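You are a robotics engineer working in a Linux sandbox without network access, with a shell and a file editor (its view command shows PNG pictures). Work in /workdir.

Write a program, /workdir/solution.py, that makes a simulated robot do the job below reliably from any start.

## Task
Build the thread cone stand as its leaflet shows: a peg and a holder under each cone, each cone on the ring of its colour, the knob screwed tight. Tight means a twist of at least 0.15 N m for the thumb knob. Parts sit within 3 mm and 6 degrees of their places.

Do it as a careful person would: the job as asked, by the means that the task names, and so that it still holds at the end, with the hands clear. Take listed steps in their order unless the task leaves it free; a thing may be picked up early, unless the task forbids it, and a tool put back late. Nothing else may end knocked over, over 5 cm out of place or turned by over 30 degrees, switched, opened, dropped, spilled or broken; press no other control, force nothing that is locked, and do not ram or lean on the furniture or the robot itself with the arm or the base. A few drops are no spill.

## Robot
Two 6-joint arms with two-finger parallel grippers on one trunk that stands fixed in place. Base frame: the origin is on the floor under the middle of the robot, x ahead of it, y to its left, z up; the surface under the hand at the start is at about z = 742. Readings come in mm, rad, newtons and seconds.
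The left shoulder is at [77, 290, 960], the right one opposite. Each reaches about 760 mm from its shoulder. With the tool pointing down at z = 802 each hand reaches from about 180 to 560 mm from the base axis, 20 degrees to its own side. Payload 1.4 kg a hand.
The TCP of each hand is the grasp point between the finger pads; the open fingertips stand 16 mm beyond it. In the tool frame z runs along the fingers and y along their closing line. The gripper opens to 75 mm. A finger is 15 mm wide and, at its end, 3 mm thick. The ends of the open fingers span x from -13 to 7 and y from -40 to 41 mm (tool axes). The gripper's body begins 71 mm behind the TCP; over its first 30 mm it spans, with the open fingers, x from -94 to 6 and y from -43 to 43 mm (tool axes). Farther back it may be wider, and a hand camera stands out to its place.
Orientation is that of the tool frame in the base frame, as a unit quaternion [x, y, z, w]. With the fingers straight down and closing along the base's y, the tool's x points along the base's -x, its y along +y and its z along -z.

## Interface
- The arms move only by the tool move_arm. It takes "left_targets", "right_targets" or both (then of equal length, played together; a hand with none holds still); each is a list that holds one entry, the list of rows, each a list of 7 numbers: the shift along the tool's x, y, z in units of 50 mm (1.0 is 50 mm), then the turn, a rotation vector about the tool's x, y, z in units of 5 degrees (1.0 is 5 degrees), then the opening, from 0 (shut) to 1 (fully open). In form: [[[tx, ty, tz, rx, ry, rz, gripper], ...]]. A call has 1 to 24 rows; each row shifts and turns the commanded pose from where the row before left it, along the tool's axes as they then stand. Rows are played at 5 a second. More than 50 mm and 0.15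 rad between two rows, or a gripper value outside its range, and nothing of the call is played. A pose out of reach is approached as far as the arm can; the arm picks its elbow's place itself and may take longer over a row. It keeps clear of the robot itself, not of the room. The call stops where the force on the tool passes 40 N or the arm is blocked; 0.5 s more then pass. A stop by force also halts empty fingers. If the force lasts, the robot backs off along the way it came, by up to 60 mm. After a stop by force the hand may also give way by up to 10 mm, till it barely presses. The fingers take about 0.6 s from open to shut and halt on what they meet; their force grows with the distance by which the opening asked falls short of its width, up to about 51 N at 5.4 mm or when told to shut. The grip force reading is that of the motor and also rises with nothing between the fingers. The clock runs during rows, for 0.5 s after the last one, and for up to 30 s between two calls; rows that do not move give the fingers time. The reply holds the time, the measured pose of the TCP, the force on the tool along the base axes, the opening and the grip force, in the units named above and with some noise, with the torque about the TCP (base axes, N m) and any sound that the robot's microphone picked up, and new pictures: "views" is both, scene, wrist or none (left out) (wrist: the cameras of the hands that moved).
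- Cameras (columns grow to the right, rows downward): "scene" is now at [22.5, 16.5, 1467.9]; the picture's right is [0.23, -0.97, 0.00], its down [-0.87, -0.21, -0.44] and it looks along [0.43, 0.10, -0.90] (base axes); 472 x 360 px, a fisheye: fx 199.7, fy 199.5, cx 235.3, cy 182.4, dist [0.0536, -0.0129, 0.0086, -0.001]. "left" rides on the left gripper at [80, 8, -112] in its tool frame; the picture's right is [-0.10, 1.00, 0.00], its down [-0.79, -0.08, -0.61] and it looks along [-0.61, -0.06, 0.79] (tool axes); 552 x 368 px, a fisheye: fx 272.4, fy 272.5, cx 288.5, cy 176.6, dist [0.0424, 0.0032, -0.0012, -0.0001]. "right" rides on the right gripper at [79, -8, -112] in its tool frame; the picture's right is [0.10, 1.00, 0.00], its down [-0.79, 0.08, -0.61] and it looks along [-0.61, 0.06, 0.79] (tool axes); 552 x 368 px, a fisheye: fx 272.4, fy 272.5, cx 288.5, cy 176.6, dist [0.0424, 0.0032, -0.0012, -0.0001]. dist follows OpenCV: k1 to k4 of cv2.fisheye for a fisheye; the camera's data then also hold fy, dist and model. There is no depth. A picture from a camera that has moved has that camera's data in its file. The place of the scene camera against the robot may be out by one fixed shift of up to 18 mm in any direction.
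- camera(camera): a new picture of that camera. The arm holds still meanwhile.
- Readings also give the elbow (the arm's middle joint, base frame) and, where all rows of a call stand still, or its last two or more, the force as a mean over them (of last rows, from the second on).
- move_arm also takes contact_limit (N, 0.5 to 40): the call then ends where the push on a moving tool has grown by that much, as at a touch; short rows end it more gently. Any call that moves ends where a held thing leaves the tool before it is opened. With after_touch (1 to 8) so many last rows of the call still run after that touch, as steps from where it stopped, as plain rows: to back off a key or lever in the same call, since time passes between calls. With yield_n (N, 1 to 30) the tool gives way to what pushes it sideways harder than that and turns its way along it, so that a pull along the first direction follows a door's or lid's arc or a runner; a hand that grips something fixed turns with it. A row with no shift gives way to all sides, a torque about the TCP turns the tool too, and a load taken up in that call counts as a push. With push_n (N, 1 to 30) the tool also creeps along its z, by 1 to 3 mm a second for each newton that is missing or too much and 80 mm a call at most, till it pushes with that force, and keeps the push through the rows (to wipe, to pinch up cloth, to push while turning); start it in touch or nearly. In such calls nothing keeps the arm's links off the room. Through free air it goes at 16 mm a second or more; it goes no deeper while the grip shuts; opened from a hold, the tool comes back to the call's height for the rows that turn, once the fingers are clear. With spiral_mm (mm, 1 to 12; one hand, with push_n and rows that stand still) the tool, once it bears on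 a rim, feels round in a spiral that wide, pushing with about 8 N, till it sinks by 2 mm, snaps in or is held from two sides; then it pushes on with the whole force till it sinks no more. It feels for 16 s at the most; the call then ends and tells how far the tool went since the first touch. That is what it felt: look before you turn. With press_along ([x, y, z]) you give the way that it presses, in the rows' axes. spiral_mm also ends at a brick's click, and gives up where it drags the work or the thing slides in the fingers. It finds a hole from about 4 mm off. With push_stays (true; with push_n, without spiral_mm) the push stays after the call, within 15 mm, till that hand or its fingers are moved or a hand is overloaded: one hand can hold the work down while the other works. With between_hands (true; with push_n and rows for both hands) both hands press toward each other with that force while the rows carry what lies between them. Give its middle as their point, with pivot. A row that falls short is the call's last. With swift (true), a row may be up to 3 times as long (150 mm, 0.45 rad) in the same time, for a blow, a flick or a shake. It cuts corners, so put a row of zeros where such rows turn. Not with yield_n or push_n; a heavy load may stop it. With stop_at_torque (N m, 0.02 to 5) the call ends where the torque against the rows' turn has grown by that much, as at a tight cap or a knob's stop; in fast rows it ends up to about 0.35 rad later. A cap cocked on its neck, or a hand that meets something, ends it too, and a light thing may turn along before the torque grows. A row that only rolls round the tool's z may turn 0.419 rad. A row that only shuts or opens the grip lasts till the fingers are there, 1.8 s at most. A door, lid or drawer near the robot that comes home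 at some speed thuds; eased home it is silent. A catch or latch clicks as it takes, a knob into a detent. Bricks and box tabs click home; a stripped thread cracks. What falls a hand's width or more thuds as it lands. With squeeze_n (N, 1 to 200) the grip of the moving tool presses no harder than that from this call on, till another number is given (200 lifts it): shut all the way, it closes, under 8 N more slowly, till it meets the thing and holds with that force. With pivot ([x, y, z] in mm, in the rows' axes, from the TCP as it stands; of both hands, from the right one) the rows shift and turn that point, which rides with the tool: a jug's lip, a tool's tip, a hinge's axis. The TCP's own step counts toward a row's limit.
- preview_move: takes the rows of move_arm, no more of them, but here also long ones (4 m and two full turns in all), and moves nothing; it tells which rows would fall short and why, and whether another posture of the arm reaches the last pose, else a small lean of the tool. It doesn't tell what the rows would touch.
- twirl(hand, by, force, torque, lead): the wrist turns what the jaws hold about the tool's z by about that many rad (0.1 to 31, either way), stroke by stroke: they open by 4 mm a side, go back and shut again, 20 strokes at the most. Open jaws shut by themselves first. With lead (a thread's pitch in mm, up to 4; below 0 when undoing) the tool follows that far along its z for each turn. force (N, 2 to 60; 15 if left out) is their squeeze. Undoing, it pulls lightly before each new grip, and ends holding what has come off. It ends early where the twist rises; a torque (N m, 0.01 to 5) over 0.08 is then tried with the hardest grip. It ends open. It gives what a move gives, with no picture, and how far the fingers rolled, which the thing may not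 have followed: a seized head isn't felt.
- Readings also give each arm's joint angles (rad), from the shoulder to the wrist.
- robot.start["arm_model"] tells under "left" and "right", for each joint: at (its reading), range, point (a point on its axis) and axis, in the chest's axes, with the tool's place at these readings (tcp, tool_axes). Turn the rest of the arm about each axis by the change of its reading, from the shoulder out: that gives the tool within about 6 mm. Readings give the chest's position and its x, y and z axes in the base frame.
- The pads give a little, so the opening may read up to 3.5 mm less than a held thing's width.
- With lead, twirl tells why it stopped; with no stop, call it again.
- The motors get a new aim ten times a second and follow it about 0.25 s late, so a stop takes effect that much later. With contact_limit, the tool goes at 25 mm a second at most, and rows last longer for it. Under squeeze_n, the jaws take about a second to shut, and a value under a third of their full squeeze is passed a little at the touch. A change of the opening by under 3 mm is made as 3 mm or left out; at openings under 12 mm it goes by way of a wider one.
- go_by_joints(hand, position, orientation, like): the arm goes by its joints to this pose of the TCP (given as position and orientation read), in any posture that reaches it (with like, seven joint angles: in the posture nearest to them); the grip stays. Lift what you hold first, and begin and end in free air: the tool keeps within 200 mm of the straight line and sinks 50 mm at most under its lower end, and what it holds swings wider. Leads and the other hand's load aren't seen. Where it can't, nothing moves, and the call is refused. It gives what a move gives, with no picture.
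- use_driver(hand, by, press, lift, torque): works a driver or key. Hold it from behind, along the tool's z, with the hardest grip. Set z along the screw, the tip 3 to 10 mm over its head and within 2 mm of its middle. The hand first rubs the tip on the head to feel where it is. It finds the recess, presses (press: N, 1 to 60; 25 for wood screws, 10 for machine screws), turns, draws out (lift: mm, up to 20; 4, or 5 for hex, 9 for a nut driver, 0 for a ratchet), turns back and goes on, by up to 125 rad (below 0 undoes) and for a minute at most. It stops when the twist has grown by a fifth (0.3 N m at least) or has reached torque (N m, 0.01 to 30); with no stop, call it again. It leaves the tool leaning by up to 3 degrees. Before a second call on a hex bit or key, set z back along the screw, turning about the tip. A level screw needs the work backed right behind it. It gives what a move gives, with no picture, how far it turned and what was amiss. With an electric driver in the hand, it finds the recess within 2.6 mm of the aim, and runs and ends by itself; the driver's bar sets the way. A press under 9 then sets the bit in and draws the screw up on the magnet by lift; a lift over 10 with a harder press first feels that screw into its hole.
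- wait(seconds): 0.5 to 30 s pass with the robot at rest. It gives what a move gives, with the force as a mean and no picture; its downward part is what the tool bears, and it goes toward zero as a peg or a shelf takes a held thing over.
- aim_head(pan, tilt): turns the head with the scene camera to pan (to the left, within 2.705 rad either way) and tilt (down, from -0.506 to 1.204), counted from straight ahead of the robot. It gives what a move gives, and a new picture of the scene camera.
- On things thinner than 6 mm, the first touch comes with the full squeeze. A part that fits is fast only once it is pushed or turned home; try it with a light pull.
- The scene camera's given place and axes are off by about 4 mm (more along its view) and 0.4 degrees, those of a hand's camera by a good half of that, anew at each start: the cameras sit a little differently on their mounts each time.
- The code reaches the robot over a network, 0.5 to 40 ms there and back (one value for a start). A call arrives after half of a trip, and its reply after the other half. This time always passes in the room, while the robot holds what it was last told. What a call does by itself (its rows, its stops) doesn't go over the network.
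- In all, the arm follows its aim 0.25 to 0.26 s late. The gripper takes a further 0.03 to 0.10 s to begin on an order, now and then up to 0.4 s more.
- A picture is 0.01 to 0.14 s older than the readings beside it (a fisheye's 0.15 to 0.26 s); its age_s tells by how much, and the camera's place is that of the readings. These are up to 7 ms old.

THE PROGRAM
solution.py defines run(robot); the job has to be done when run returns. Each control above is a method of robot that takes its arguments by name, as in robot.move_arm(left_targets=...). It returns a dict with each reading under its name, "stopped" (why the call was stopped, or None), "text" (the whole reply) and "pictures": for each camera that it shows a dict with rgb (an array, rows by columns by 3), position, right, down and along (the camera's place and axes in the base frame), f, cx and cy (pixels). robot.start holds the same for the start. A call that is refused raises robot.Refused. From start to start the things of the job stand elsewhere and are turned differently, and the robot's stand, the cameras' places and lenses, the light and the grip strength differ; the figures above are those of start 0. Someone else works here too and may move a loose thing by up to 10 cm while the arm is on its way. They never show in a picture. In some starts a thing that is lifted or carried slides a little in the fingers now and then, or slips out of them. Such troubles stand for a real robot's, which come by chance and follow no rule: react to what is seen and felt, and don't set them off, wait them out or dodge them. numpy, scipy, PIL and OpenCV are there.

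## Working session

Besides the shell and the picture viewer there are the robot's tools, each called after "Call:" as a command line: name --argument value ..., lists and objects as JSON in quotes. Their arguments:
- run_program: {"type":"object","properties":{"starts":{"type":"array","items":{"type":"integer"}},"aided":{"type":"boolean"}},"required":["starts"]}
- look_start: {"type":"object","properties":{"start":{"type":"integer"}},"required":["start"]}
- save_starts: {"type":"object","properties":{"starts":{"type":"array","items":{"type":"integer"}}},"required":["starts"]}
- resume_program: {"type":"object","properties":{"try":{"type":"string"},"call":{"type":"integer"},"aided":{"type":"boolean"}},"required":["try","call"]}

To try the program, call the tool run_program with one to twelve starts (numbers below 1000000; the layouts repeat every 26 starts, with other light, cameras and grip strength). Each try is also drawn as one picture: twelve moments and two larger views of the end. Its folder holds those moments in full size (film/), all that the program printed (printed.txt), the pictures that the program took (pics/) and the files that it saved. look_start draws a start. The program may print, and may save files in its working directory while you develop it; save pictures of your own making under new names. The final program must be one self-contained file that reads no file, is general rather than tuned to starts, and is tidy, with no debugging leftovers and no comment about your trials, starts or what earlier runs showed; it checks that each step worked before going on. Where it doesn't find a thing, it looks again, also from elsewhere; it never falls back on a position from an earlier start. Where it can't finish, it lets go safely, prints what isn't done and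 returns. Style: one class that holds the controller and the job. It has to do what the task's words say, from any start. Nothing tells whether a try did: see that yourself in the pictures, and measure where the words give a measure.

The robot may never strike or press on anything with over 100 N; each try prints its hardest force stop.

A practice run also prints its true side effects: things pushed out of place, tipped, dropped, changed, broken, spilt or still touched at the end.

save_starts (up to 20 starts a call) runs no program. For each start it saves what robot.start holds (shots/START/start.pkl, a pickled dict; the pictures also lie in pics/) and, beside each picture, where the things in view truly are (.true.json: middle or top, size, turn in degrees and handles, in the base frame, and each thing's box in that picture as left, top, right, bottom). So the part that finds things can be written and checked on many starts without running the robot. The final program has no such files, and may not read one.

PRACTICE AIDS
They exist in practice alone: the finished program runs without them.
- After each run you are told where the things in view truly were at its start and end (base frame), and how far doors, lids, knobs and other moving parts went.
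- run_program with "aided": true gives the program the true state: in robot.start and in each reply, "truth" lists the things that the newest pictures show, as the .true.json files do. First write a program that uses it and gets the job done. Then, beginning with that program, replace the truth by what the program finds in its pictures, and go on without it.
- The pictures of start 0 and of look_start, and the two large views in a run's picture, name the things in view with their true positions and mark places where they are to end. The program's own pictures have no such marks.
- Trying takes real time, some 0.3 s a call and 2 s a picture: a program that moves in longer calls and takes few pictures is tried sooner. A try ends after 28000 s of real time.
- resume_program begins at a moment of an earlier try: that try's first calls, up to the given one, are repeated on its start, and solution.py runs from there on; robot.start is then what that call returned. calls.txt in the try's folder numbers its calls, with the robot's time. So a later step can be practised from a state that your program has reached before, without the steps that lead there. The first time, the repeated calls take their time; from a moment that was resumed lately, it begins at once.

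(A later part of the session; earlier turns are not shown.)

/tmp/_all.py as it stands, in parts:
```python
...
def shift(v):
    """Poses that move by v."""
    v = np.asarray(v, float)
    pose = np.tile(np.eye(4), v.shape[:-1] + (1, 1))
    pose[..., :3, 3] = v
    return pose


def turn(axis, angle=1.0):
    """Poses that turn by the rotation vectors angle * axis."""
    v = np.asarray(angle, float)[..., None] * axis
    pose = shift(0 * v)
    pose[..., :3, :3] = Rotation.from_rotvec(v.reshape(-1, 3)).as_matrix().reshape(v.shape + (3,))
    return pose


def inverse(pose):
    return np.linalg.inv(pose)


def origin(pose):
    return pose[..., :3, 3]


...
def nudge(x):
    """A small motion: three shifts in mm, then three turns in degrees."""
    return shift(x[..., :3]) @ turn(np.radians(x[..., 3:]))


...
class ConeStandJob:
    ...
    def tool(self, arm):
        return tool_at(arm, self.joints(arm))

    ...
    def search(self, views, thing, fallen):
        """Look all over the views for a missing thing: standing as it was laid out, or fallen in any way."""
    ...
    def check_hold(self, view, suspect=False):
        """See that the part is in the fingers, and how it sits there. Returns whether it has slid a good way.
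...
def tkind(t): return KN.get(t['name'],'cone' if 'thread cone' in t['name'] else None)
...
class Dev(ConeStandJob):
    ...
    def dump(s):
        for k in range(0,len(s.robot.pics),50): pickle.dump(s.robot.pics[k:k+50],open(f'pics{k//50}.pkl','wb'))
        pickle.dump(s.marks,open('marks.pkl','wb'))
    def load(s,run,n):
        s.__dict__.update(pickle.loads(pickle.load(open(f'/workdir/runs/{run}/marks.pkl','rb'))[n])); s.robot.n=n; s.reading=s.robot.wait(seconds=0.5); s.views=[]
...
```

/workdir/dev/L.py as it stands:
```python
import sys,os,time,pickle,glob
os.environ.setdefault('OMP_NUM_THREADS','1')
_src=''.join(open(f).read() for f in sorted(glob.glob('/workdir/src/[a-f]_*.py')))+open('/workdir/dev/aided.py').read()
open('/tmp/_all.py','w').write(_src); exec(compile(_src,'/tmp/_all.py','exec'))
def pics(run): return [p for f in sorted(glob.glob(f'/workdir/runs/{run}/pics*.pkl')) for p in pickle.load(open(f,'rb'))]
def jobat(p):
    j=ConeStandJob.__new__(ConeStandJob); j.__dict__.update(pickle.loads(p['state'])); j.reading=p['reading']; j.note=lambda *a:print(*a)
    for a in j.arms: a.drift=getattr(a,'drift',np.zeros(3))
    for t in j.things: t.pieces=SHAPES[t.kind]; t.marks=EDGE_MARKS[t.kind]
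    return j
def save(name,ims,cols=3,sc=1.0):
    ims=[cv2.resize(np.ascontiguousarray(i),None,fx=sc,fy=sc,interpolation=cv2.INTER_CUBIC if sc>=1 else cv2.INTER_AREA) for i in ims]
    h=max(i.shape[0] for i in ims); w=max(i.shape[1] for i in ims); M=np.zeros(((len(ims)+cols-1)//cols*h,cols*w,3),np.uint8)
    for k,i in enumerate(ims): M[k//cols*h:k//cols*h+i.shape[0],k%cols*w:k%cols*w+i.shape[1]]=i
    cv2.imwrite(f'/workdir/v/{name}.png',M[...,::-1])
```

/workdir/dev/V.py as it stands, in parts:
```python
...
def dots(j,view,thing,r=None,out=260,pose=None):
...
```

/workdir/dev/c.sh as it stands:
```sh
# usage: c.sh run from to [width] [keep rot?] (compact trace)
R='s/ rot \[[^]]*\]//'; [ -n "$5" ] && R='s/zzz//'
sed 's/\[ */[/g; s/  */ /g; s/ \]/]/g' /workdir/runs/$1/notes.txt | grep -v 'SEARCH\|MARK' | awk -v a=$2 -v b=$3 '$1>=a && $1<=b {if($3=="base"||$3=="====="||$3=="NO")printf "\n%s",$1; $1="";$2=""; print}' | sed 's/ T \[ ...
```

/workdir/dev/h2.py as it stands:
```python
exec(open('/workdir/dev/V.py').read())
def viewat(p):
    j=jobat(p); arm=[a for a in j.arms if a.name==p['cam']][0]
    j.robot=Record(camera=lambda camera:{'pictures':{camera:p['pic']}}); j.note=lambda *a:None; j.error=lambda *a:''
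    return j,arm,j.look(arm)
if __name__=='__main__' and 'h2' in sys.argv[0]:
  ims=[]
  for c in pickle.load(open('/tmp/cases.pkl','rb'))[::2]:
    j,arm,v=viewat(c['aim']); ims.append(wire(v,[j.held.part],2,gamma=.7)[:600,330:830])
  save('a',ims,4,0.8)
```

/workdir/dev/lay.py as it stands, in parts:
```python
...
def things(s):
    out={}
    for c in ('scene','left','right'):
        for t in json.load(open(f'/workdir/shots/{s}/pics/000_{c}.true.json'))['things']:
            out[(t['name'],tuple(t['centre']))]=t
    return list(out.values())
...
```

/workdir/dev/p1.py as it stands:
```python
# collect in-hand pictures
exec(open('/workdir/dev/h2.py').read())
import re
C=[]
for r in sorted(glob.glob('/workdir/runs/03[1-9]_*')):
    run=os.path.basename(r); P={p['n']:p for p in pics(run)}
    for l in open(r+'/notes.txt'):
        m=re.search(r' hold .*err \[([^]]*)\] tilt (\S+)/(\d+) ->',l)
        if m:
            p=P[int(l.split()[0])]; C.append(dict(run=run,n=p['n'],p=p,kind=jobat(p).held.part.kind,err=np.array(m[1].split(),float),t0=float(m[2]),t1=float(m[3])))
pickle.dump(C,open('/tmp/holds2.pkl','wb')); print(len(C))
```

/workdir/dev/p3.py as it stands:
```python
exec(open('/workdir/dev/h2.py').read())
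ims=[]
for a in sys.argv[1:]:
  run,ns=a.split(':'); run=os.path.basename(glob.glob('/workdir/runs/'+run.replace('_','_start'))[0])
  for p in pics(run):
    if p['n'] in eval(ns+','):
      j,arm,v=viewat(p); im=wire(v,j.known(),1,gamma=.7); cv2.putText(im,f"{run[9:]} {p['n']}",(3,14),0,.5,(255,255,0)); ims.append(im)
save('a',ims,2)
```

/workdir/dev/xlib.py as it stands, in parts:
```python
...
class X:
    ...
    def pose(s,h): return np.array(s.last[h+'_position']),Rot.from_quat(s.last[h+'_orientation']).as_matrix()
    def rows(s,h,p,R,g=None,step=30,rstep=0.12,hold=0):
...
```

View /workdir/v/a.png

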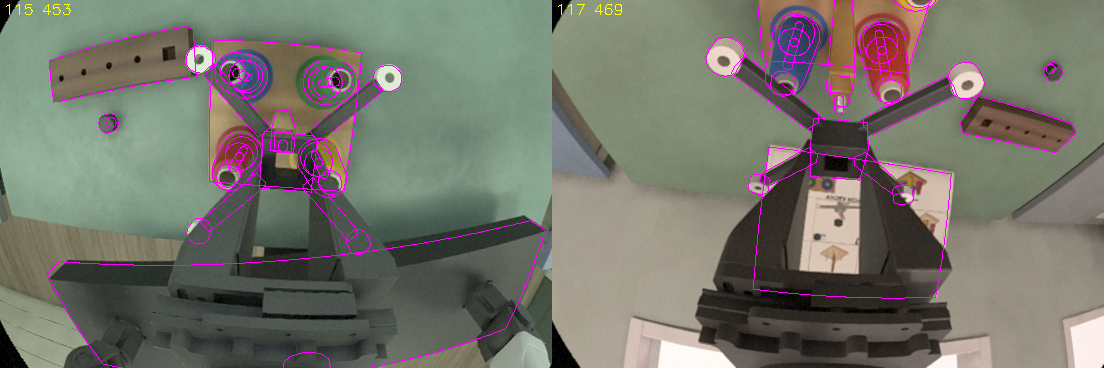

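```bash
cd /workdir; sh dev/c.sh 034_start117 459 512 100 | tail -n +3 | cut -c1-750; sh dev/c.sh 034_start117 647 672 100 | tail -n +2 | cut -c1-750; echo; sh dev/c.sh 034_start118 305 360 100 | tail -n +3 | cut -c1-650
```

```text
459 ===== cross right 20.00 43.18 [403.1 -178.1 742] None; inspect [-1.6 -0.7 0.6] 0.85 0.93 err [-0.3 0.8 0.2] tilt 0/0; gripped [-0.9 -0.2 -1.3] 27.30 51.70; hold [-0.3 0.3 0.2] [-0 -0.1 -0] 0.85 0.75 err [0.2 -0.5 0.3] tilt 1.2/1 -> [-0.2 -0.3 0.6] tilt 1; bring cross 30.84 [1 0.2 -0]; hold [0 0 -0] [-0 -0 -0] 0.84 0.75 err [-1 1.6 -0.7] tilt 0.6/1 -> [-1 1.6 -0.7] tilt 0.5/1 gap 27;
469 base 0.17 0.23 [0.3 1.6 0.3] [-0 -0 0.5]; onto [-1.6 -0.6 -0.1] 0.68 0.79 err [0 0 -0] tilt 0/0 -> [-0.8 -0.3 -0.1] tilt 0.5/0; TEXT ['right hand out of reach approached as far as the arm can: row 1 (row 1: joint 4 at its end ; hover [0.2 1.8 11.4]; hover [-1.5 -0.9 5.3]; touch [0.6 -2 0.8] F [2.8 1.8 3.2]; drag 0.8 [7.4 1.3 0.3]; drag 1.2 [12.6 -4.7 0.4]; drag 1.6 [14.3 -2 0.5]; drag 2 [14.7 -1.2 0.7]; drag 2.2 [15.4 -1 0.6]; drag 2.2 [15.8 -1.2 0.4]; drag 2.2 [16.2 -1.6 0.8]; drag 2.2 [15.8 -1.2 0.7]; upright [6.3 -4.8 -0.5]; push 6 [-3.8 3.8 15.8] F [-5.3 -7.1 0.2]; push 9 [-2.6 4.9 16] F [-0.6 -0.7 5.8]; MISSED; hold [0 0 0] [-0 -0 -0] 0.84 0.74 err [-0.1 -1.8 0.4] tilt 1.1/1 -> [-0 -1.8 0.5] tilt 1.1/1 gap 2;
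494 base 0.20 0.29 [1.1 -1.2 0.3] [0 -0 -0.2]; onto [0.6 -0.2 -0.1] 0.56 0.40 err [0 0 -0] tilt 0/0 -> [0.3 -0.2 -0.1] tilt 0.2/0; hover [-1.2 3.9 10.3]; MISSED; hold [-0 0 0] [-0 0 -0] 0.85 0.74 err [-1.9 1.4 0.3] tilt 1.5/1 -> [-1.9 1.4 0.3] tilt 1.5/1 gap 2;
505 base 0.20 0.28 [-1.5 1.6 0.5] [-0 -0 0.2]; onto [-0.3 -0.6 -0] 0.56 0.44 err [0 0 -0] tilt 0/0 -> [-0.1 -0.3 -0] tilt 0.2/0;
647 ===== cross right 20.00 43.22 [390.5 -184.1 742.6] None; inspect [-2.1 -0.5 0.3] 0.83 0.81 err [-2.3 0.7 0.6] tilt 0/0; gripped [-0.7 0.4 -0.6] 27.20 51.60; hold [0.6 0.3 0.1] [-0.1 -0 0.4] 0.85 0.74 err [-2.1 -1.2 0] tilt 0.9/1 -> [-1.6 -0.7 0.2] tilt 0.; bring cross 30.85 [-1 -0.2 0]; hold [0 0 -0] [0 -0.1 0] 0.84 0.74 err [-1.5 1 -0.2] tilt 1.1/1 -> [-1.4 1.1 -0.2] tilt 1/1 gap 27;
657 base 0.20 0.33 [-0.8 1 0.2] [-0 -0 0.3]; onto [-0.6 -0.3 -0.1] 0.66 0.53 err [0 0 0] tilt 0/0 -> [-0.3 -0.2 -0.1] tilt 0.2/0; hover [-0.8 -0.3 15.6]; hover [-0.9 0.9 5.2]; touch [-6.2 -3.5 -7] F [1.1 1.1 0.7]; upright [-5.5 -3.5 -13]; push 10 [-1 -1.5 3.2] F [-1.5 -1.5 9]; push 15 [-2.1 0.5 2.7] F [-2 -3.2 14.3]; eased [-1.5 -0.4 3.7] F [-0.1 -0.8 0.3];
672 base 0.13 0.28 [-1 -0.3 0.1] [-0 -0 0.1]; VERIFY cross 0.00 [-0.2 -0.3 -3.5] 0.58 0.83 true [0 0 0] tilt 0 base [379 25 762] -167;
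672 ===== knob left 20.00 41.68 [369.9 377.4 742] None;

305 ===== holder left -20.00 31.65 [392.7 298.6 742] blue; inspect [-0.4 0.4 3.8] 0.93 1.00 err [-0.5 -1.7 3.3] tilt 0/0; gripped [-0.9 -0.8 -0.2] 40.90 58.30; hold [0 0.3 -0] [-0.1 -0.1 0] 0.89 0.95 err [0 -1 2.9] tilt 1.2/1 -> [0.1 -0.8 2.9] tilt 1.1/1 gap; bring holder 22.58 [0.6 0.8 -0]; hold [0 0 -0.1] [-0 -0.1 -0] 0.89 0.95 err [-0.5 -1.8 1.2] tilt 0.4/1 -> [-0.4 -1.7 1.1] tilt 0.5/;
315 base 0.54 0.54 [-0.7 -1.4 0.6] [-0 -0 -0.2]; onto [0 -0 -0] 0.00 0.00 err [-2.3 2.3 8.7] tilt 0/5 -> [-2.3 2.3 8.7] tilt 0/5; hover [-0.6 1.7 9.9]; touch [0.3 5.9 8.8] F [-0.7 1.4 9.7]; drag 0.8 [1 5.3 1.2]; drag 1.2 [3.7 3.5 1.2]; drag 1.6 [6.4 2.5 1.3]; drag 2 [7.6 1.7 0.6]; drag 2.2 [8.7 0.3 0.6]; drag 2.2 [8.7 0.5 0.6]; drag 2.2 [8.9 0.7 0.5]; upright [7.5 1.9 0.2]; push 6 [1.7 -4.4 76.8] F [-0.7 1.8 10.3]; push 9 [2 -5.8 76.6] F [-0.5 -0.8 12.4]; MISSED; hold [0 -0 0] [-0 -0.1 -0] 0.89 0.95 err [1.1 0.2 1.7] tilt 0.5/0 -> [1.1 0.2 1.7] tilt 0.5/0 gap ;
333 base 0.53 0.53 [1.5 1 1.1] [-0 -0 0.1]; onto [0 0 -0] 0.00 0.00 err [-1.3 5.3 10.7] tilt 0/8 -> [-1.3 5.3 10.7] tilt 0/8; hover [-1.6 -0 6.6]; touch [-1.8 0.7 5.8] F [1.4 -0.3 6.2]; drag 0.8 [-0.3 -0.1 0.2]; drag 1.2 [0.6 -0.7 0.4]; drag 1.6 [1.9 -0.1 0.5]; drag 2 [3.7 -0.7 0.6]; drag 2.2 [4.8 -1.1 0.5]; drag 2.2 [5.5 -0.9 0.2]; drag 2.2 [5.9 -0.7 0]; upright [5.3 -0.5 1.1]; push 6 [-0.7 -0.3 79] F [-1.2 2.1 7.1]; push 9 [-1.3 -0.4 78.5] F [-2.6 2 9.1]; MISSED; hold [0.1 -0 0.1] [-0.1 0.1 -0] 0.89 0.95 err [-0.2 -0.9 1.1] tilt 0.6/1 -> [-0.2 -0.8 1.2] tilt 0;
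352 base 0.54 0.54 [-0.2 -0.1 1.2] [-0 -0.1 0.1]; onto [-0 -0 -0] 0.00 0.00 err [0.7 6.3 11.7] tilt 0/10 -> [0.7 6.3 11.7] tilt 0/10; hover [-2.9 -0.2 5.8]; touch [-1.6 -0.8 5.5] F [0.4 0.4 5.2]; drag 0.8 [-0.9 -0.5 0.6]; drag 1.2 [-0.2 -0.5 0.4]; drag 1.6 [0.9 2.3 0.6];
```

```bash
cd /workdir; sh dev/c.sh 034_start117 505 618 100 | tail -n +2 | sed 's/ err [^;]*;/;/g; s/drag [0-9.]* //g; s/ hold.*//' | cut -c1-420; grep -a 'out of reach' runs/034_start117/notes.txt | cut -c1-330 | head -2; grep -ac 'out of reach' runs/03[1-4]*/notes.txt | grep -v ':0' | tr '\n' ' '; sh dev/c.sh 034_start118 92 160 130 | tail -n +3 | sed 's/drag [0-9.]* //g' | grep -v '^116 ==\|^12' | cut -c1-600
```

```text
505 base 0.20 0.28 [-1.5 1.6 0.5] [-0 -0 0.2]; onto [-0.3 -0.6 -0] 0.56 0.44; hover [-1.4 3.2 11.7]; hover [-0.9 -0.1 6.1]; touch [-0.4 -2.4 0.3] F [0.3 -0.3 1.3]; [5.1 -0.1 0.1]; [12.5 -2.9 1]; [14 -2.1 0.9]; [15 -1.3 0.9]; [15.6 -2.3 1.1]; [15.9 -1.8 1.2]; [16 -1.7 1]; [15.3 -1.7 1.3]; upright [4.9 -8.4 0]; push 6 [-4.1 7 16.7] F [0.6 0.7 3.1]; push 9 [-3.2 7.3 16.4] F [1 0.2 7]; MISSED;
528 base 0.20 0.31 [1.2 -2.1 0.5] [0 -0 -0.3]; onto [0.3 -0.3 -0] 0.56 0.43; hover [0.6 0.1 15.2]; hover [-0.8 0 5.9]; touch [0.4 -0.1 -0.1] F [-1.3 -1 0.5]; [4.6 -0.4 0.5]; [11.9 -0.4 0.8]; [14.3 -1.2 1]; [15 -0.8 1.3]; [15.8 0.4 1.4]; [16.2 -1.7 1.4]; [16.3 -0.2 1.4]; [16.7 -1.3 1.4]; upright [4.1 -3.6 -0.2]; push 6 [-1.9 3.3 16.6] F [1.4 1.3 5.8]; push 9 [-2.9 2.7 16.3] F [-0.8 -2.7 6.1]; MISSED;
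551 base 0.19 0.30 [0.2 0.3 0.5] [-0 -0 0.1]; onto [0.1 -0.3 -0.1] 0.56 0.48; hover [-0.8 0.7 14.1]; hover [0.3 -1.2 5.4]; touch [0.1 -0.7 0.4] F [1.2 0.8 2.5]; [6.3 0.9 0.3]; [11.8 -2.5 0.7]; [12.6 -0.6 0.9]; [13.8 -1.9 0.8]; [14.8 0.3 0.7]; [14.8 -2.4 0.4]; [14.5 -1.2 0.7]; [14.7 -1.1 0.7]; upright [3.7 -4 -0.7]; push 6 [-4.1 3 16.2] F [-0.4 -0.5 2.6]; push 9 [-3.2 2.3 15.9] F [-1.5 -1.6 5.8]; MISSED;
574 base 0.19 0.29 [-0.5 0.3 0.1] [-0 -0 0.1]; onto [-0.3 -0.5 -0.1] 0.65 0.53; hover [0.5 4.2 10.3]; MISSED;
585 base 0.19 0.28 [-1.2 1.3 0.4] [-0 -0 0.1]; onto [0 -0.7 -0] 0.58 0.44; hover [-1.1 3.5 11.6]; hover [-1.1 -0.1 4.4]; touch [-0.1 -1.2 0.3] F [1.4 1.4 2.9]; [5.5 2 0.9]; [12.8 -3.7 1]; [13.6 -1 1.4]; [15 -1.1 1.2]; [15.8 -0.8 1.3]; [15.8 -1.7 1.5]; [16 0.1 1.3]; [16 -1 1.4]; upright [5.3 -4.9 -0.3]; push 6 [-3.9 3.1 16.4] F [-5.2 -5.9 -0.5]; push 9 [-3.5 4.1 16.3] F [1.1 0.7 6.6]; MISSED;
610 base 0.20 0.31 [1.2 -1.9 0.3] [0 -0 -0.3]; onto [-0.2 -0.3 -0.1] 0.63 0.56; hover [0.1 0.2 14.8]; MISSED; TROUBLE the cross did not go in;
 414  772.7    TEXT ["right hand out of reach, approached as far as the arm can: row 4 (row 4: the arm would meet the robot's body; short by 10.0 mm and 0.035 rad)"]
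 472  883.9    TEXT ['right hand out of reach, approached as far as the arm can: row 1 (row 1: joint 4 at its end (1 is at the shoulder); short by 8.0 mm and 0.0 rad)']
runs/032_start101/notes.txt:1 runs/032_start87/notes.txt:3 runs/034_start111/notes.txt:2 runs/034_start117/notes.txt:2 92 ===== peg left 50.00 23.07 [524.9 -0.9 748] yellow; inspect [1 0.1 -0.1] 0.87 0.52 err [0.5 -0.3 -1.3] tilt 0/0; gripped [0.3 -0.9 -0.5] 8.70 57.80; hold [1.9 -0.5 0.7] [-0.2 -0.1 0] 0.89 0.61 err [-0.2 -0.2 -0.1] tilt 1.2/2 -> [-0.6 -2.2 0.6] tilt 1.4/2 gap 8.70; bring peg 32.72 [0.6 -0.8 0]; hold [0.7 0.3 0] [-0.1 -0.1 0] 0.93 0.75 err [0.8 -0.6 -1.2] tilt 0.2/0 -> [1.4 -1 -1.2] tilt 0.2/0 gap 8.80;
101 base 0.12 0.10 [0 0.5 -0] [-0 0 0]; hover [-5.5 0.4 5.9]; touch [-6.3 -0.2 0.4] F [-0.2 -1.2 3.9]; [-0.6 -0.2 -1.2]; [1.7 0.4 -3.1]; upright [3 -1.7 -6]; push 6 [0.6 -3.9 10.5] F [0.3 0.6 5.9]; push 9 [-2.4 -4.6 3] F [1.7 -1.5 6.7]; push 10 [-1.8 -3.8 -1.2] F [-2 1.2 10.1]; eased [-0.3 -3 -0.4] F [-1.7 4 0.4];
116 NO BASE 0.00 0.04; VERIFY peg 0.00 [0.6 0.7 -0] 1.00 1.00 true [-0.3 0.3 0.5] tilt 0 base [335 -109 748] -5;
143 base 0.90 0.91 [0.9 -0.9 1.8] [-0.2 -0.1 0]; VERIFY peg 0.00 [0.7 -0 14.5] 0.86 1.00 true [7 -7.8 12.5] tilt 15 base [335 -109 748] -5;
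143 ===== FINISH peg left 10.00 32.55;
145 base 0.88 0.88 [-0.3 0.6 0.7] [-0.2 0.1 0.1]; VERIFY peg 14.50 [-0.3 0 -5.5] 0.67 1.00 true [7 -7.8 12.5] tilt 15 base [335 -109 748] -5; VERIFY peg 14.50 [0.3 -0.1 24] 0.73 1.00 true [7 -7.8 12.5] tilt 15 base [335 -109 748] -5; gripped [0.1 1 0.3] 8.80 58.00; push 10 [2.9 -5 23.4] F [-0.6 0.7 9.6]; push 15 [2.4 -5.5 23.1] F [0.3 0.8 12.5]; push 20 [2.2 -5.7 22.9] F [-1.3 1.1 16.4]; push 25 [1.2 -6.4 22] F [-0.5 2 23.5]; push 30 [-1.9 -3.8 16.9] F [-0.8 1.7 27.3]; push 35 [-1.9 -4.6 16.5] F [-0.2 1 34.6]; eased [2.6 -4.9 22.8] F [-2 2.5 3.1];
160 base 0.94 0.95 [-0.1 -0.4 0.6] [-0.1 0.1 -0.1]; VERIFY peg 22.84 [0.5 -0.1 10.9] 0.83 1.00 true [5.9 -6.8 12.5] tilt 12 base [335 -109 748] -5; VERIFY peg 22.84 [0.7 0.2 19.7] 0.91 1.00 true [5.9 -6.8 12.5] tilt 12 base [335 -109 748] -5;
160 ===== FINISH peg left 10.00 32.55;
```

```bash
cd /workdir; sh dev/c.sh 034_start118 116 143 150 1 | tail -n +3 | sed 's/drag [0-9.]* //g' | head -2 | cut -c1-1100; sh dev/c.sh 034_start118 162 196 120 | sed 's/ base .335[^;]*//g; s/ F \[[^]]*\]//g' | cut -c1-400;  python dev/p3.py 034_118:123,125,141,143 034_117:551,657
```

```text
116 ===== peg left 20.00 45.56 [531.1 48.4 748] blue; inspect [-7.9 2.4 -1.9] 0.89 0.72 err [-9.6 0.7 -2.4] tilt 0/0; gripped [0.2 0.4 0.1] 8.80 58.10; SLID [34.5 38.6 53.1]; hold [0.2 0.3 -7.3] [-0.3 -13.1 -0.1] 0.88 0.73 err [-9.6 2.2 -1.8] tilt 0.3/1 -> [-4 -0 -8.4] tilt 13/1 gap 8.80; bring peg 32.81 [0.7 -0.8 0]; hold [1 -0.2 0.1] [-0.2 -0.1 0] 0.87 0.68 err [-3.6 3.9 -9.1] tilt 0.5/13 -> [-3.1 2.9 -9] tilt 0.6/13 gap 8.80;
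126 base 0.72 0.73 [-0.4 -0.1 -0.3] [0 0.1 -0]; hover [-7.1 0.7 4.3] rot [10 8.4 -0.2]; touch [-2.3 -0.5 -7.3] rot [9.3 8 0.2] F [0.6 -1.1 0.5]; upright [7.1 -1.7 -9.8] rot [-1.1 -0.1 0.1]; push 10 [2.6 -7.3 7.7] rot [-1.4 -0.3 0.3] F [-0.1 0.5 10]; push 15 [2.6 -7.4 7.3] rot [-1.2 -0.4 0.4] F [0.4 -0.3 14.5]; push 20 [3 -7.6 6.9] rot [-1.2 -0.4 0.3] F [-1 0.6 19.3]; push 25 [2.5 -7.2 6.3] rot [-1.2 -0.4 0] F [-0.4 1.2 24.6]; push 30 [0.3 -4.7 1.6] rot [-0.7 0 -0.5] F [0.7 0.1 28.1]; push 35 [0.4 -6.1 0.1] rot [-1 -0.2 -0.5] F [0.3 2 34.9]; eased [4 -7.6 7.1] rot [-0.5 -0.7 -0.1] F [2.6 -3.1 4.8];

162 base 0.88 0.89 [0.3 0.4 0.6] [-0.1 0 0.1]; VERIFY peg 19.67 [-0.3 0 -7.9] 0.69 0.99 true [5.9 -6.8 12.5] tilt 12; VERIFY peg 19.67 [0.2 -0.2 26.1] 0.74 1.00 true [5.9 -6.8 12.5] tilt 12; gripped [0.6 0.5 0.8] 8.70 57.80; push 10 [2.2 -5.3 25.5]; push 15 [1.6 -5.7 24.8]; push 20 [2.6 -5.7 24.6]; push 25 [-0.4 -5 23.1]; push 30 [-2.1 -3.6 18.5]; push 35 [-1.2 -3.5 18]; eased [2 -4.2 24.7];
177 base 0.91 0.94 [-0.2 -0.1 0.8] [-0.1 0 -0.1]; VERIFY peg 24.74 [0.2 -0.3 15.7] 0.85 1.00 true [4.7 -4.9 11.5] tilt 10; VERIFY peg 24.74 [-0 -0.2 17.8] 0.89 1.00 true [4.7 -4.9 11.5] tilt 10;
177 ===== FINISH peg left 10.00 32.56;
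179 base 0.89 0.91 [0.1 -0 0.4] [-0.1 0 0.1]; VERIFY peg 17.79 [-0.2 -0 -4] 0.58 1.00 true [4.7 -4.9 11.5] tilt 10; VERIFY peg 17.79 [0.2 -0.1 22] 0.73 1.00 true [4.7 -4.9 11.5] tilt 10; gripped [-0.7 0.9 -0.8] 8.80 58.10; push 10 [1.3 -3.2 21.7]; push 15 [0.2 -4.2 21.2]; push 20 [-0.5 -4.9 21]; push 25 [-0.4 -3.8 19.8]; push 30 [-2.7 -1.6 14.8]; push 35 [-3.2 -1.5 14.2]; eased [-0.2 -2.4 20.1];
195 base 0.91 0.94 [0.5 0 0.6] [-0.1 -0 -0.1]; VERIFY peg 20.11 [0.1 -0.1 9.8] 0.88 1.00 true [3.5 -3 10.5] tilt 7; VERIFY peg 20.11 [-0 0.2 19.2] 0.90 1.00 true [3.5 -3 10.5] tilt 7;
195 ===== peg left 20.00 45.69 [547.8 146.1 748] red;
```

View /workdir/v/a.png

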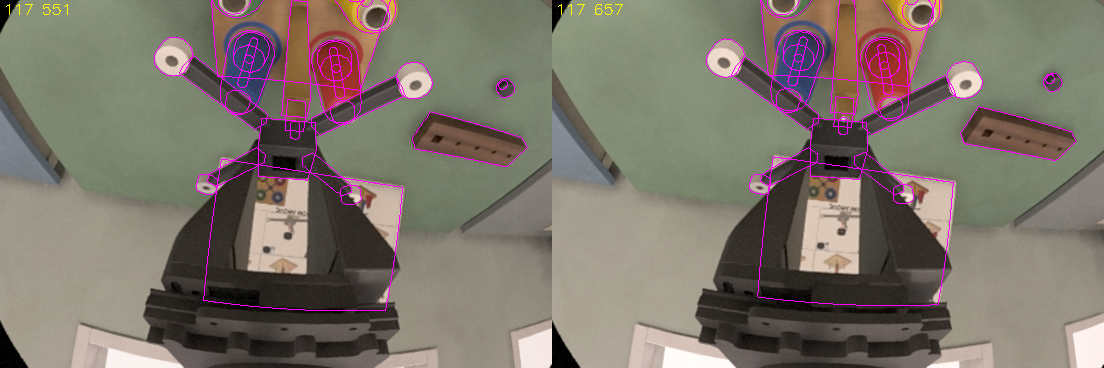

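```bash
cd /workdir; for r in 034_start117 034_start119 034_start104 033_start114; do echo; echo -n "$r "; grep -a 'KNOB\|turned' runs/$r/notes.txt | sed 's/\[ */[/g; s/  */ /g; s/ \]/]/g' | awk '$3=="KNOB"{printf "(z%s c%s) ",$6,$9} $3=="turned"{printf "%s ",$NF}' | tr -d ']' ; done; echo; grep -a ' turned' runs/034_start117/notes.txt | tail -3 | cut -c1-150; python - <<'E'
exec(open('/workdir/dev/L.py').read())
for p in pics('034_start117'):
    if 460<p['n']<700: print(p['n'],[t['yaw'] for t in p['truth'] if tkind(t) in('base','mast','cross')],end=' ')
E
```

```text
034_start117 0.04 0.03 (z5.5 c-166.00) 0.05 (z5.5 c-166.00) 0.03 (z4.5 c-166.00) 0.02 (z4.5 c-166.00) 0.05 (z3.5 c-167.00) 0.02 (z3.5 c-167.00) 0.05 (z3.5 c-167.00) 0.03 (z2.5 c-168.00) 0.06 (z2.5 c-168.00) 0.02 (z2.5 c-169.00) 0.06 (z1.5 c-170.00) 0.04 (z1.5 c-171.00) 0.02 (z0.5 c-171.00) 0.03 (z0.5 c-171.00) 0.04 (z0.5 c-172.00) 0.08 (z0.5 c-173.00) 0.17 (z0.5 c-172.00) 0.23 0.25 0.3 0.34 
034_start119 0.06 0.09 (z5.5 c-88.00) 0.02 (z5.5 c-88.00) 0.08 (z4.5 c-88.00) 0.1 (z4.5 c-88.00) 0.04 (z4.5 c-88.00) 0.11 (z4.5 c-89.00) 0.06 (z3.5 c-88.00) 0.1 (z3.5 c-88.00) 0.1 (z3.5 c-88.00) 0.04 (z3.5 c-89.00) 0.02 (z2.5 c-89.00) 0.05 (z2.5 c-89.00) 0.06 (z2.5 c-89.00) 0.06 (z1.5 c-89.00) 0.06 (z1.5 c-89.00) 0.03 (z1.5 c-90.00) 0.07 (z1.5 c-90.00) 0.04 (z0.5 c-91.00) 0.02 (z0.5 c-91.00) 0.02 (z0.5 c-91.00) 0.06 (z0.5 c-90.00) 0.2 (z-0.5 c-90.00) 0.23 0.2 0.25 0.31 0.34 
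034_start104 0.0 0.05 (z4.5 c-9.00) 0.07 (z4.5 c-8.00) 0.07 (z3.5 c-9.00) -0.01 (z3.5 c-8.00) 0.04 (z3.5 c-8.00) 0.05 (z2.5 c-8.00) 0.06 (z2.5 c-8.00) 0.03 (z1.5 c-7.00) 0.03 (z1.5 c-7.00) 0.06 (z1.5 c-7.00) 0.03 (z0.5 c-6.00) 0.05 (z0.5 c-4.00) 0.03 (z-0.5 c-4.00) 0.17 (z-0.5 c-4.00) 0.24 0.28 0.31 0.3 0.38 
033_start114 0.04 0.04 (z6.5 c99.00) 0.04 (z5.5 c98.00) 0.07 (z5.5 c99.00) 0.11 (z5.5 c99.00) 0.05 (z4.5 c99.00) 0.05 (z4.5 c99.00) 0.05 (z4.5 c99.00) 0.05 (z4.5 c99.00) 0.06 (z3.5 c99.00) 0.05 (z3.5 c99.00) 0.04 (z3.5 c99.00) 0.04 (z2.5 c99.00) 0.06 (z2.5 c99.00) 0.02 (z2.5 c99.00) 0.0 (z1.5 c99.00) 0.06 (z1.5 c99.00) 0.03 (z1.5 c99.00) 0.06 (z1.5 c99.00) 0.0 (z0.5 c99.00) 0.06 (z0.5 c99.00) 0.1 (z0.5 c99.00) 0.12 (z0.5 c99.00) 0.22 0.22 0.29 0.28 0.34 
 842 1638.8    turned [0.8 1.5 2.4] rot [ 0.  -0.2  2. ] F [0.4, -1.3, 4.7] T [0.04, 0.14, 0.25]
 843 1640.0    turned [0.8 1.3 2.3] rot [ 0.1 -0.1  2.3] F [-1.9, 0.8, 2.1] T [0.01, 0.02, 0.3]
 844 1641.1    turned [1.4 1.2 2.3] rot [ 0.1 -0.2  2.2] F [-0.1, -0.8, 4.0] T [0.04, 0.04, 0.34]
462 [-167.0, -167.0, -164.0] 467 [-167.0, -167.0, -164.0] 469 [-167.0, -167.0, -167.0] 494 [-167.0, -167.0, -167.0] 505 [-167.0, -167.0, -167.0] 528 [-167.0, -167.0, -167.0] 551 [-167.0, -167.0, -167.0] 574 [-167.0, -167.0, -167.0] 585 [-167.0, -167.0, -167.0] 610 [-167.0, -167.0, -167.0] 624 [-167.0, -167.0, -163.0] 626 [-167.0, -167.0, -162.0] 628 [-167.0, -167.0, -162.0] 630 [-167.0, -167.0, -162.0] 632 [-167.0, -167.0, -162.0] 634 [-167.0, -167.0, -162.0] 636 [-167.0, -167.0, -162.0] 639 [-167.0, -167.0, -162.0] 641 [-167.0, -167.0, -162.0] 643 [-167.0, -167.0, -162.0] 645 [-167.0, -167.0, -162.0] 647 [-167.0, -167.0, -162.0] 650 [-167.0, -167.0, -162.0] 655 [-167.0, -167.0, -162.0] 657 [-167.0, -167.0, -167.0] 670 [-167.0, -167.0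, -163.0] 672 [-167.0, -167.0, -163.0] 675 [-167.0, -167.0, -163.0] 680 [-167.0, -167.0, -163.0] 682 [-167.0, -167.0, -163.0] 
```

```bash
cd /workdir; cat > dev/p7.py <<'E'
import re,glob,sys,numpy as np
np.set_printoptions(precision=1,suppress=True,linewidth=200)
V=lambda s:np.array(s.split(),float); I={}
for f in sorted(glob.glob(f'/workdir/runs/{sys.argv[1]}/notes.txt')):
    k=None; s=None
    for l in open(f):
        w=l.split()
        if len(w)<4: continue
        if w[2] in('=====','RELAY'): k='cone' if 'cone' in l else w[3]
        if w[2]=='inspect':
            m=re.search(r'\[([^]]*)\] (\S+) (\S+) err \[([^]]*)\]',l)
            if m and float(m[2])>.3: I.setdefault(k,[]).append((np.hypot(*(V(m[4])-V(m[1]))[:2]),np.hypot(*V(m[4])[:2]),abs((V(m[4])-V(m[1]))[2]),abs(V(m[4])[2])))
        if w[2]=='SLID': s=' '.join(w[3:])
        elif w[2]=='hold' and s:
            m=re.search(r'err \[([^]]*)\] tilt (\S+) -> \[([^]]*)\] tilt (\S+)',l)
            if m: print(f[14:26],w[0],k,s,V(m[1]),m[2],'->',V(m[3]),m[4])
            s=None
for k,v in I.items(): print(k,len(v),'prior/post xy, z at 50/90/100',*np.percentile(v,[50,90,100],0))
E
python dev/p7.py '03[2-4]*'
```

```text
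032_start90/ 513 knob 0.91 0.91 0.09 [ 1.  -0.6  0.1] 0.1/0 -> [ 0.3 -1.2  0.2] 1.6/0
032_start97/ 117 peg 0.75 0.94 0.17 [-3.9  2.7 -4.6] 0.2/0 -> [-1.9  0.9 -4.4] 5.4/0
033_start104 88 peg 0.70 0.91 0.24 [-2.   0.5 -0.5] 0.3/1 -> [-1.1 -0.3 -0.2] 2.4/1
034_start104 127 peg [41.6 53.2 40.2] [ 0.9 -0.3 -1.9] 0.3/0 -> [-1.3  3.2 -8.4] 3.6/0
034_start104 129 peg [37.5 38.9 46.8] [-1.2  2.7 -8.5] 0.4/4 -> [ 1.5  0.3 -1.4] 4.6/4
034_start104 131 peg [43.2 50. 46.2] [ 1.  -0.2 -1.8] 0.4/0 -> [-0.4  1.8 -9.7] 2.8/0
034_start104 133 peg [33.6 36.4 51.7] [ -0.3   2.3 -10.2] 0.1/2 -> [ 2.1  0.1 -8.9] 5.7/2
034_start104 482 cross [14.8 45.3 45.1] [0.  0.2 3.9] 0.9/2 -> [ 0.1  0.4 -0.1] 1.4/2
034_start115 151 peg [36.3 32.3 56.3] [-0.9  0.9 -1.3] 0.3/2 -> [-0.1 -0.2 -2.5] 3.0/2
034_start115 175 peg [32.3 39.6 55.1] [-1.4  0.5 -0.9] 1.1/1 -> [-0.1  0.6 -0.9] 2.6/1
034_start115 701 cross [37.3 50.6 50.6] [0.6 1.2 7.6] 0.6/1 -> [0.1 1.  0.7] 1.0/1
034_start117 93 peg [33.2 41.1 50.1] [-1.7  1.7 -0.4] 0.3/3 -> [-0.2  0.8 -0.8] 3.5/3
034_start118 124 peg [34.5 38.6 53.1] [-9.6  2.2 -1.8] 0.3/1 -> [-4.  -0.  -8.4] 13.0/1
034_start121 64 peg [40.3 42. 57.6] [-3.2  2.4  0.5] 0.3/0 -> [-1.3  1.3  0.5] 3.8/0
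peg 80 prior/post xy, z at 50/90/100 [1.9 1.9 0.5 0.8] [3.1 4.1 1.3 1.7] [4.7 9.6 2.5 3.1]
mast 20 prior/post xy, z at 50/90/100 [1.7 2.  0.7 2.2] [3.  3.3 1.1 2.9] [6.4 5.1 2.9 3.2]
holder 77 prior/post xy, z at 50/90/100 [1.9 1.8 0.4 1.1] [4.6 4.3 1.2 2.1] [8.2 7.5 1.8 3.5]
cone 75 prior/post xy, z at 50/90/100 [2.1 2.3 0.3 0.6] [3.8 4.  0.9 1.9] [5.  8.3 1.7 3.4]
cross 23 prior/post xy, z at 50/90/100 [1.6 1.3 0.4 0.6] [3.6 2.8 1.4 1.5] [4.5 6.4 1.9 1.9]
knob 14 prior/post xy, z at 50/90/100 [1.7 1.7 0.5 0.6] [3.8 3.5 0.6 1.1] [5.  5.4 0.6 1.1]
```

```bash
cd /workdir; sed -i 's/        if m:$/        if m and int(l.split()[0]) in P:/' dev/p1.py; python dev/p1.py; cat > dev/p8.py <<'E'
exec(open('/workdir/dev/h2.py').read())
C=pickle.load(open('/tmp/holds2.pkl','rb')); extra=float(sys.argv[2]); hp=hand_pieces; hand_pieces=lambda g:hp(g+extra)
cs=[c for c in C if c['kind']==sys.argv[1] and abs(c['t0']-c['t1'])<2 and abs(c['err'][2])<4]; ev=[]; rows=[]
for i,c in enumerate(cs):
    j,arm,v=viewat(c['p']); part=j.held.part; tool=j.tool(arm); P00=part.pose.copy()
    j.check_hold(v); ev.append([*(j.evidence[1:]-j.evidence[0]),j.evidence[0]])
    if i%5==0:
        pads=tool@turn(Y,np.arctan2(j.held.pose[0,2],j.held.pose[2,2])); r=[]
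        for x in ([0,0,-8,0,0,0],[0,0,-18,0,0,0],[0,0,0,0,8,0],[0,0,0,0,-8,0],[0,0,0,0,18,0],[0,0,0,0,-18,0]):
            part.pose=pads@inverse(nudge(np.array(x,float)))@inverse(pads)@P00; j.held.pose=inverse(tool)@part.pose
            j.check_hold(v,suspect=x[4]!=0); r+=[np.linalg.norm(origin(part.pose-P00)),100*(j.evidence[1+(x[4]!=0)]-j.evidence[0])]
        rows.append(r)
print(extra,len(cs),'false ev 50/90/97/100',*np.percentile(ev,[50,90,97,100],0).T*100); rows=np.array(rows)
print(' err',*np.percentile(rows[:,::2],[50,85],0),'ev',*np.percentile(rows[:,1::2],[15,50],0))
E
python dev/p8.py peg 0 > /tmp/a.txt & python dev/p8.py peg 7; wait; cat /tmp/a.txt
```

```text
583
7.0 149 false ev 50/90/97/100 [-0.4  0.7  1.9 12.7] [ 0.1  2.   6.6 15.6] [59.1 61.4 61.9 62.7]
 err [2.  2.  2.  2.3 2.1 2.2] [ 8.  18.1  6.5  7.8  4.3  7.9] ev [ 9.2 11.2  7.   5.8 13.4 11.3] [16.8 18.5  9.8 13.1 16.  17.3]
0.0 149 false ev 50/90/97/100 [-5.3  1.1  6.6 11.7] [ 1.   4.7 10.7 23.5] [54.8 58.5 60.1 64.9]
 err [ 2.3  2.4  5.5  2.4 14.8  4.4] [ 8.   5.4  8.8  9.7 29.5  9.9] ev [ 9.5 18.5 -4.6  5.6  4.9 10.5] [20.7 28.7 10.8 13.9 20.5 19.9]
```

```bash
cd /workdir; cat > dev/p9.py <<'E'
exec(open('/workdir/dev/h2.py').read())
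import re
C=[]
for r in sorted(glob.glob('/workdir/runs/03[1-9]_*')):
    run=os.path.basename(r); P={p['n']:p for p in pics(run)}
    for l in open(r+'/notes.txt'):
        if ' ===== ' in l or 'RELAY' in l: last=l
        m=re.search(r' inspect \[([^]]*)\] (\S+) (\S+) err \[([^]]*)\]',l)
        if m and int(l.split()[0]) in P and float(m[2])>.3:
            p=P[int(l.split()[0])]; at=np.array(re.search(r'\[([^]]*)\]',last)[1].split(),float); j=jobat(p)
            k=int(np.argmin([np.linalg.norm(origin(t.pose)-at) if t.pose is not None else 1e9 for t in j.things]))
            C.append(dict(run=run,n=p['n'],p=p,k=k,kind=j.things[k].kind,d=np.array(m[1].split(),float),err=np.array(m[4].split(),float)))
pickle.dump(C,open('/tmp/insp.pkl','wb')); ims=[]
for c in sorted([c for c in C if c['kind']=='peg'],key=lambda c:-np.hypot(*c['err'][:2]))[:4]:
    j,arm,v=viewat(c['p']); t=j.things[c['k']]; print(c['run'],c['n'],c['d'],c['err'])
    ims+=[dots(j,v,t,out=270),dots(j,v,t,pose=shift(c['d'])@t.pose,out=270)]
save('a',ims,4)
E
rm -f v/a.png; python dev/p9.py
```

```text
032_start87 57 [-0.9  3.2 -1.2] [-0.3  5.7 -1.7]
031_start79 103 [-1.6  0.2 -2.5] [-5.5 -0.8 -3.2]
033_start107 59 [-3.   1.4 -0.3] [-5.4  0.5 -0.8]
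033_start107 92 [-4.7  3.8 -0.9] [-5.1  1.2 -1.4]
```

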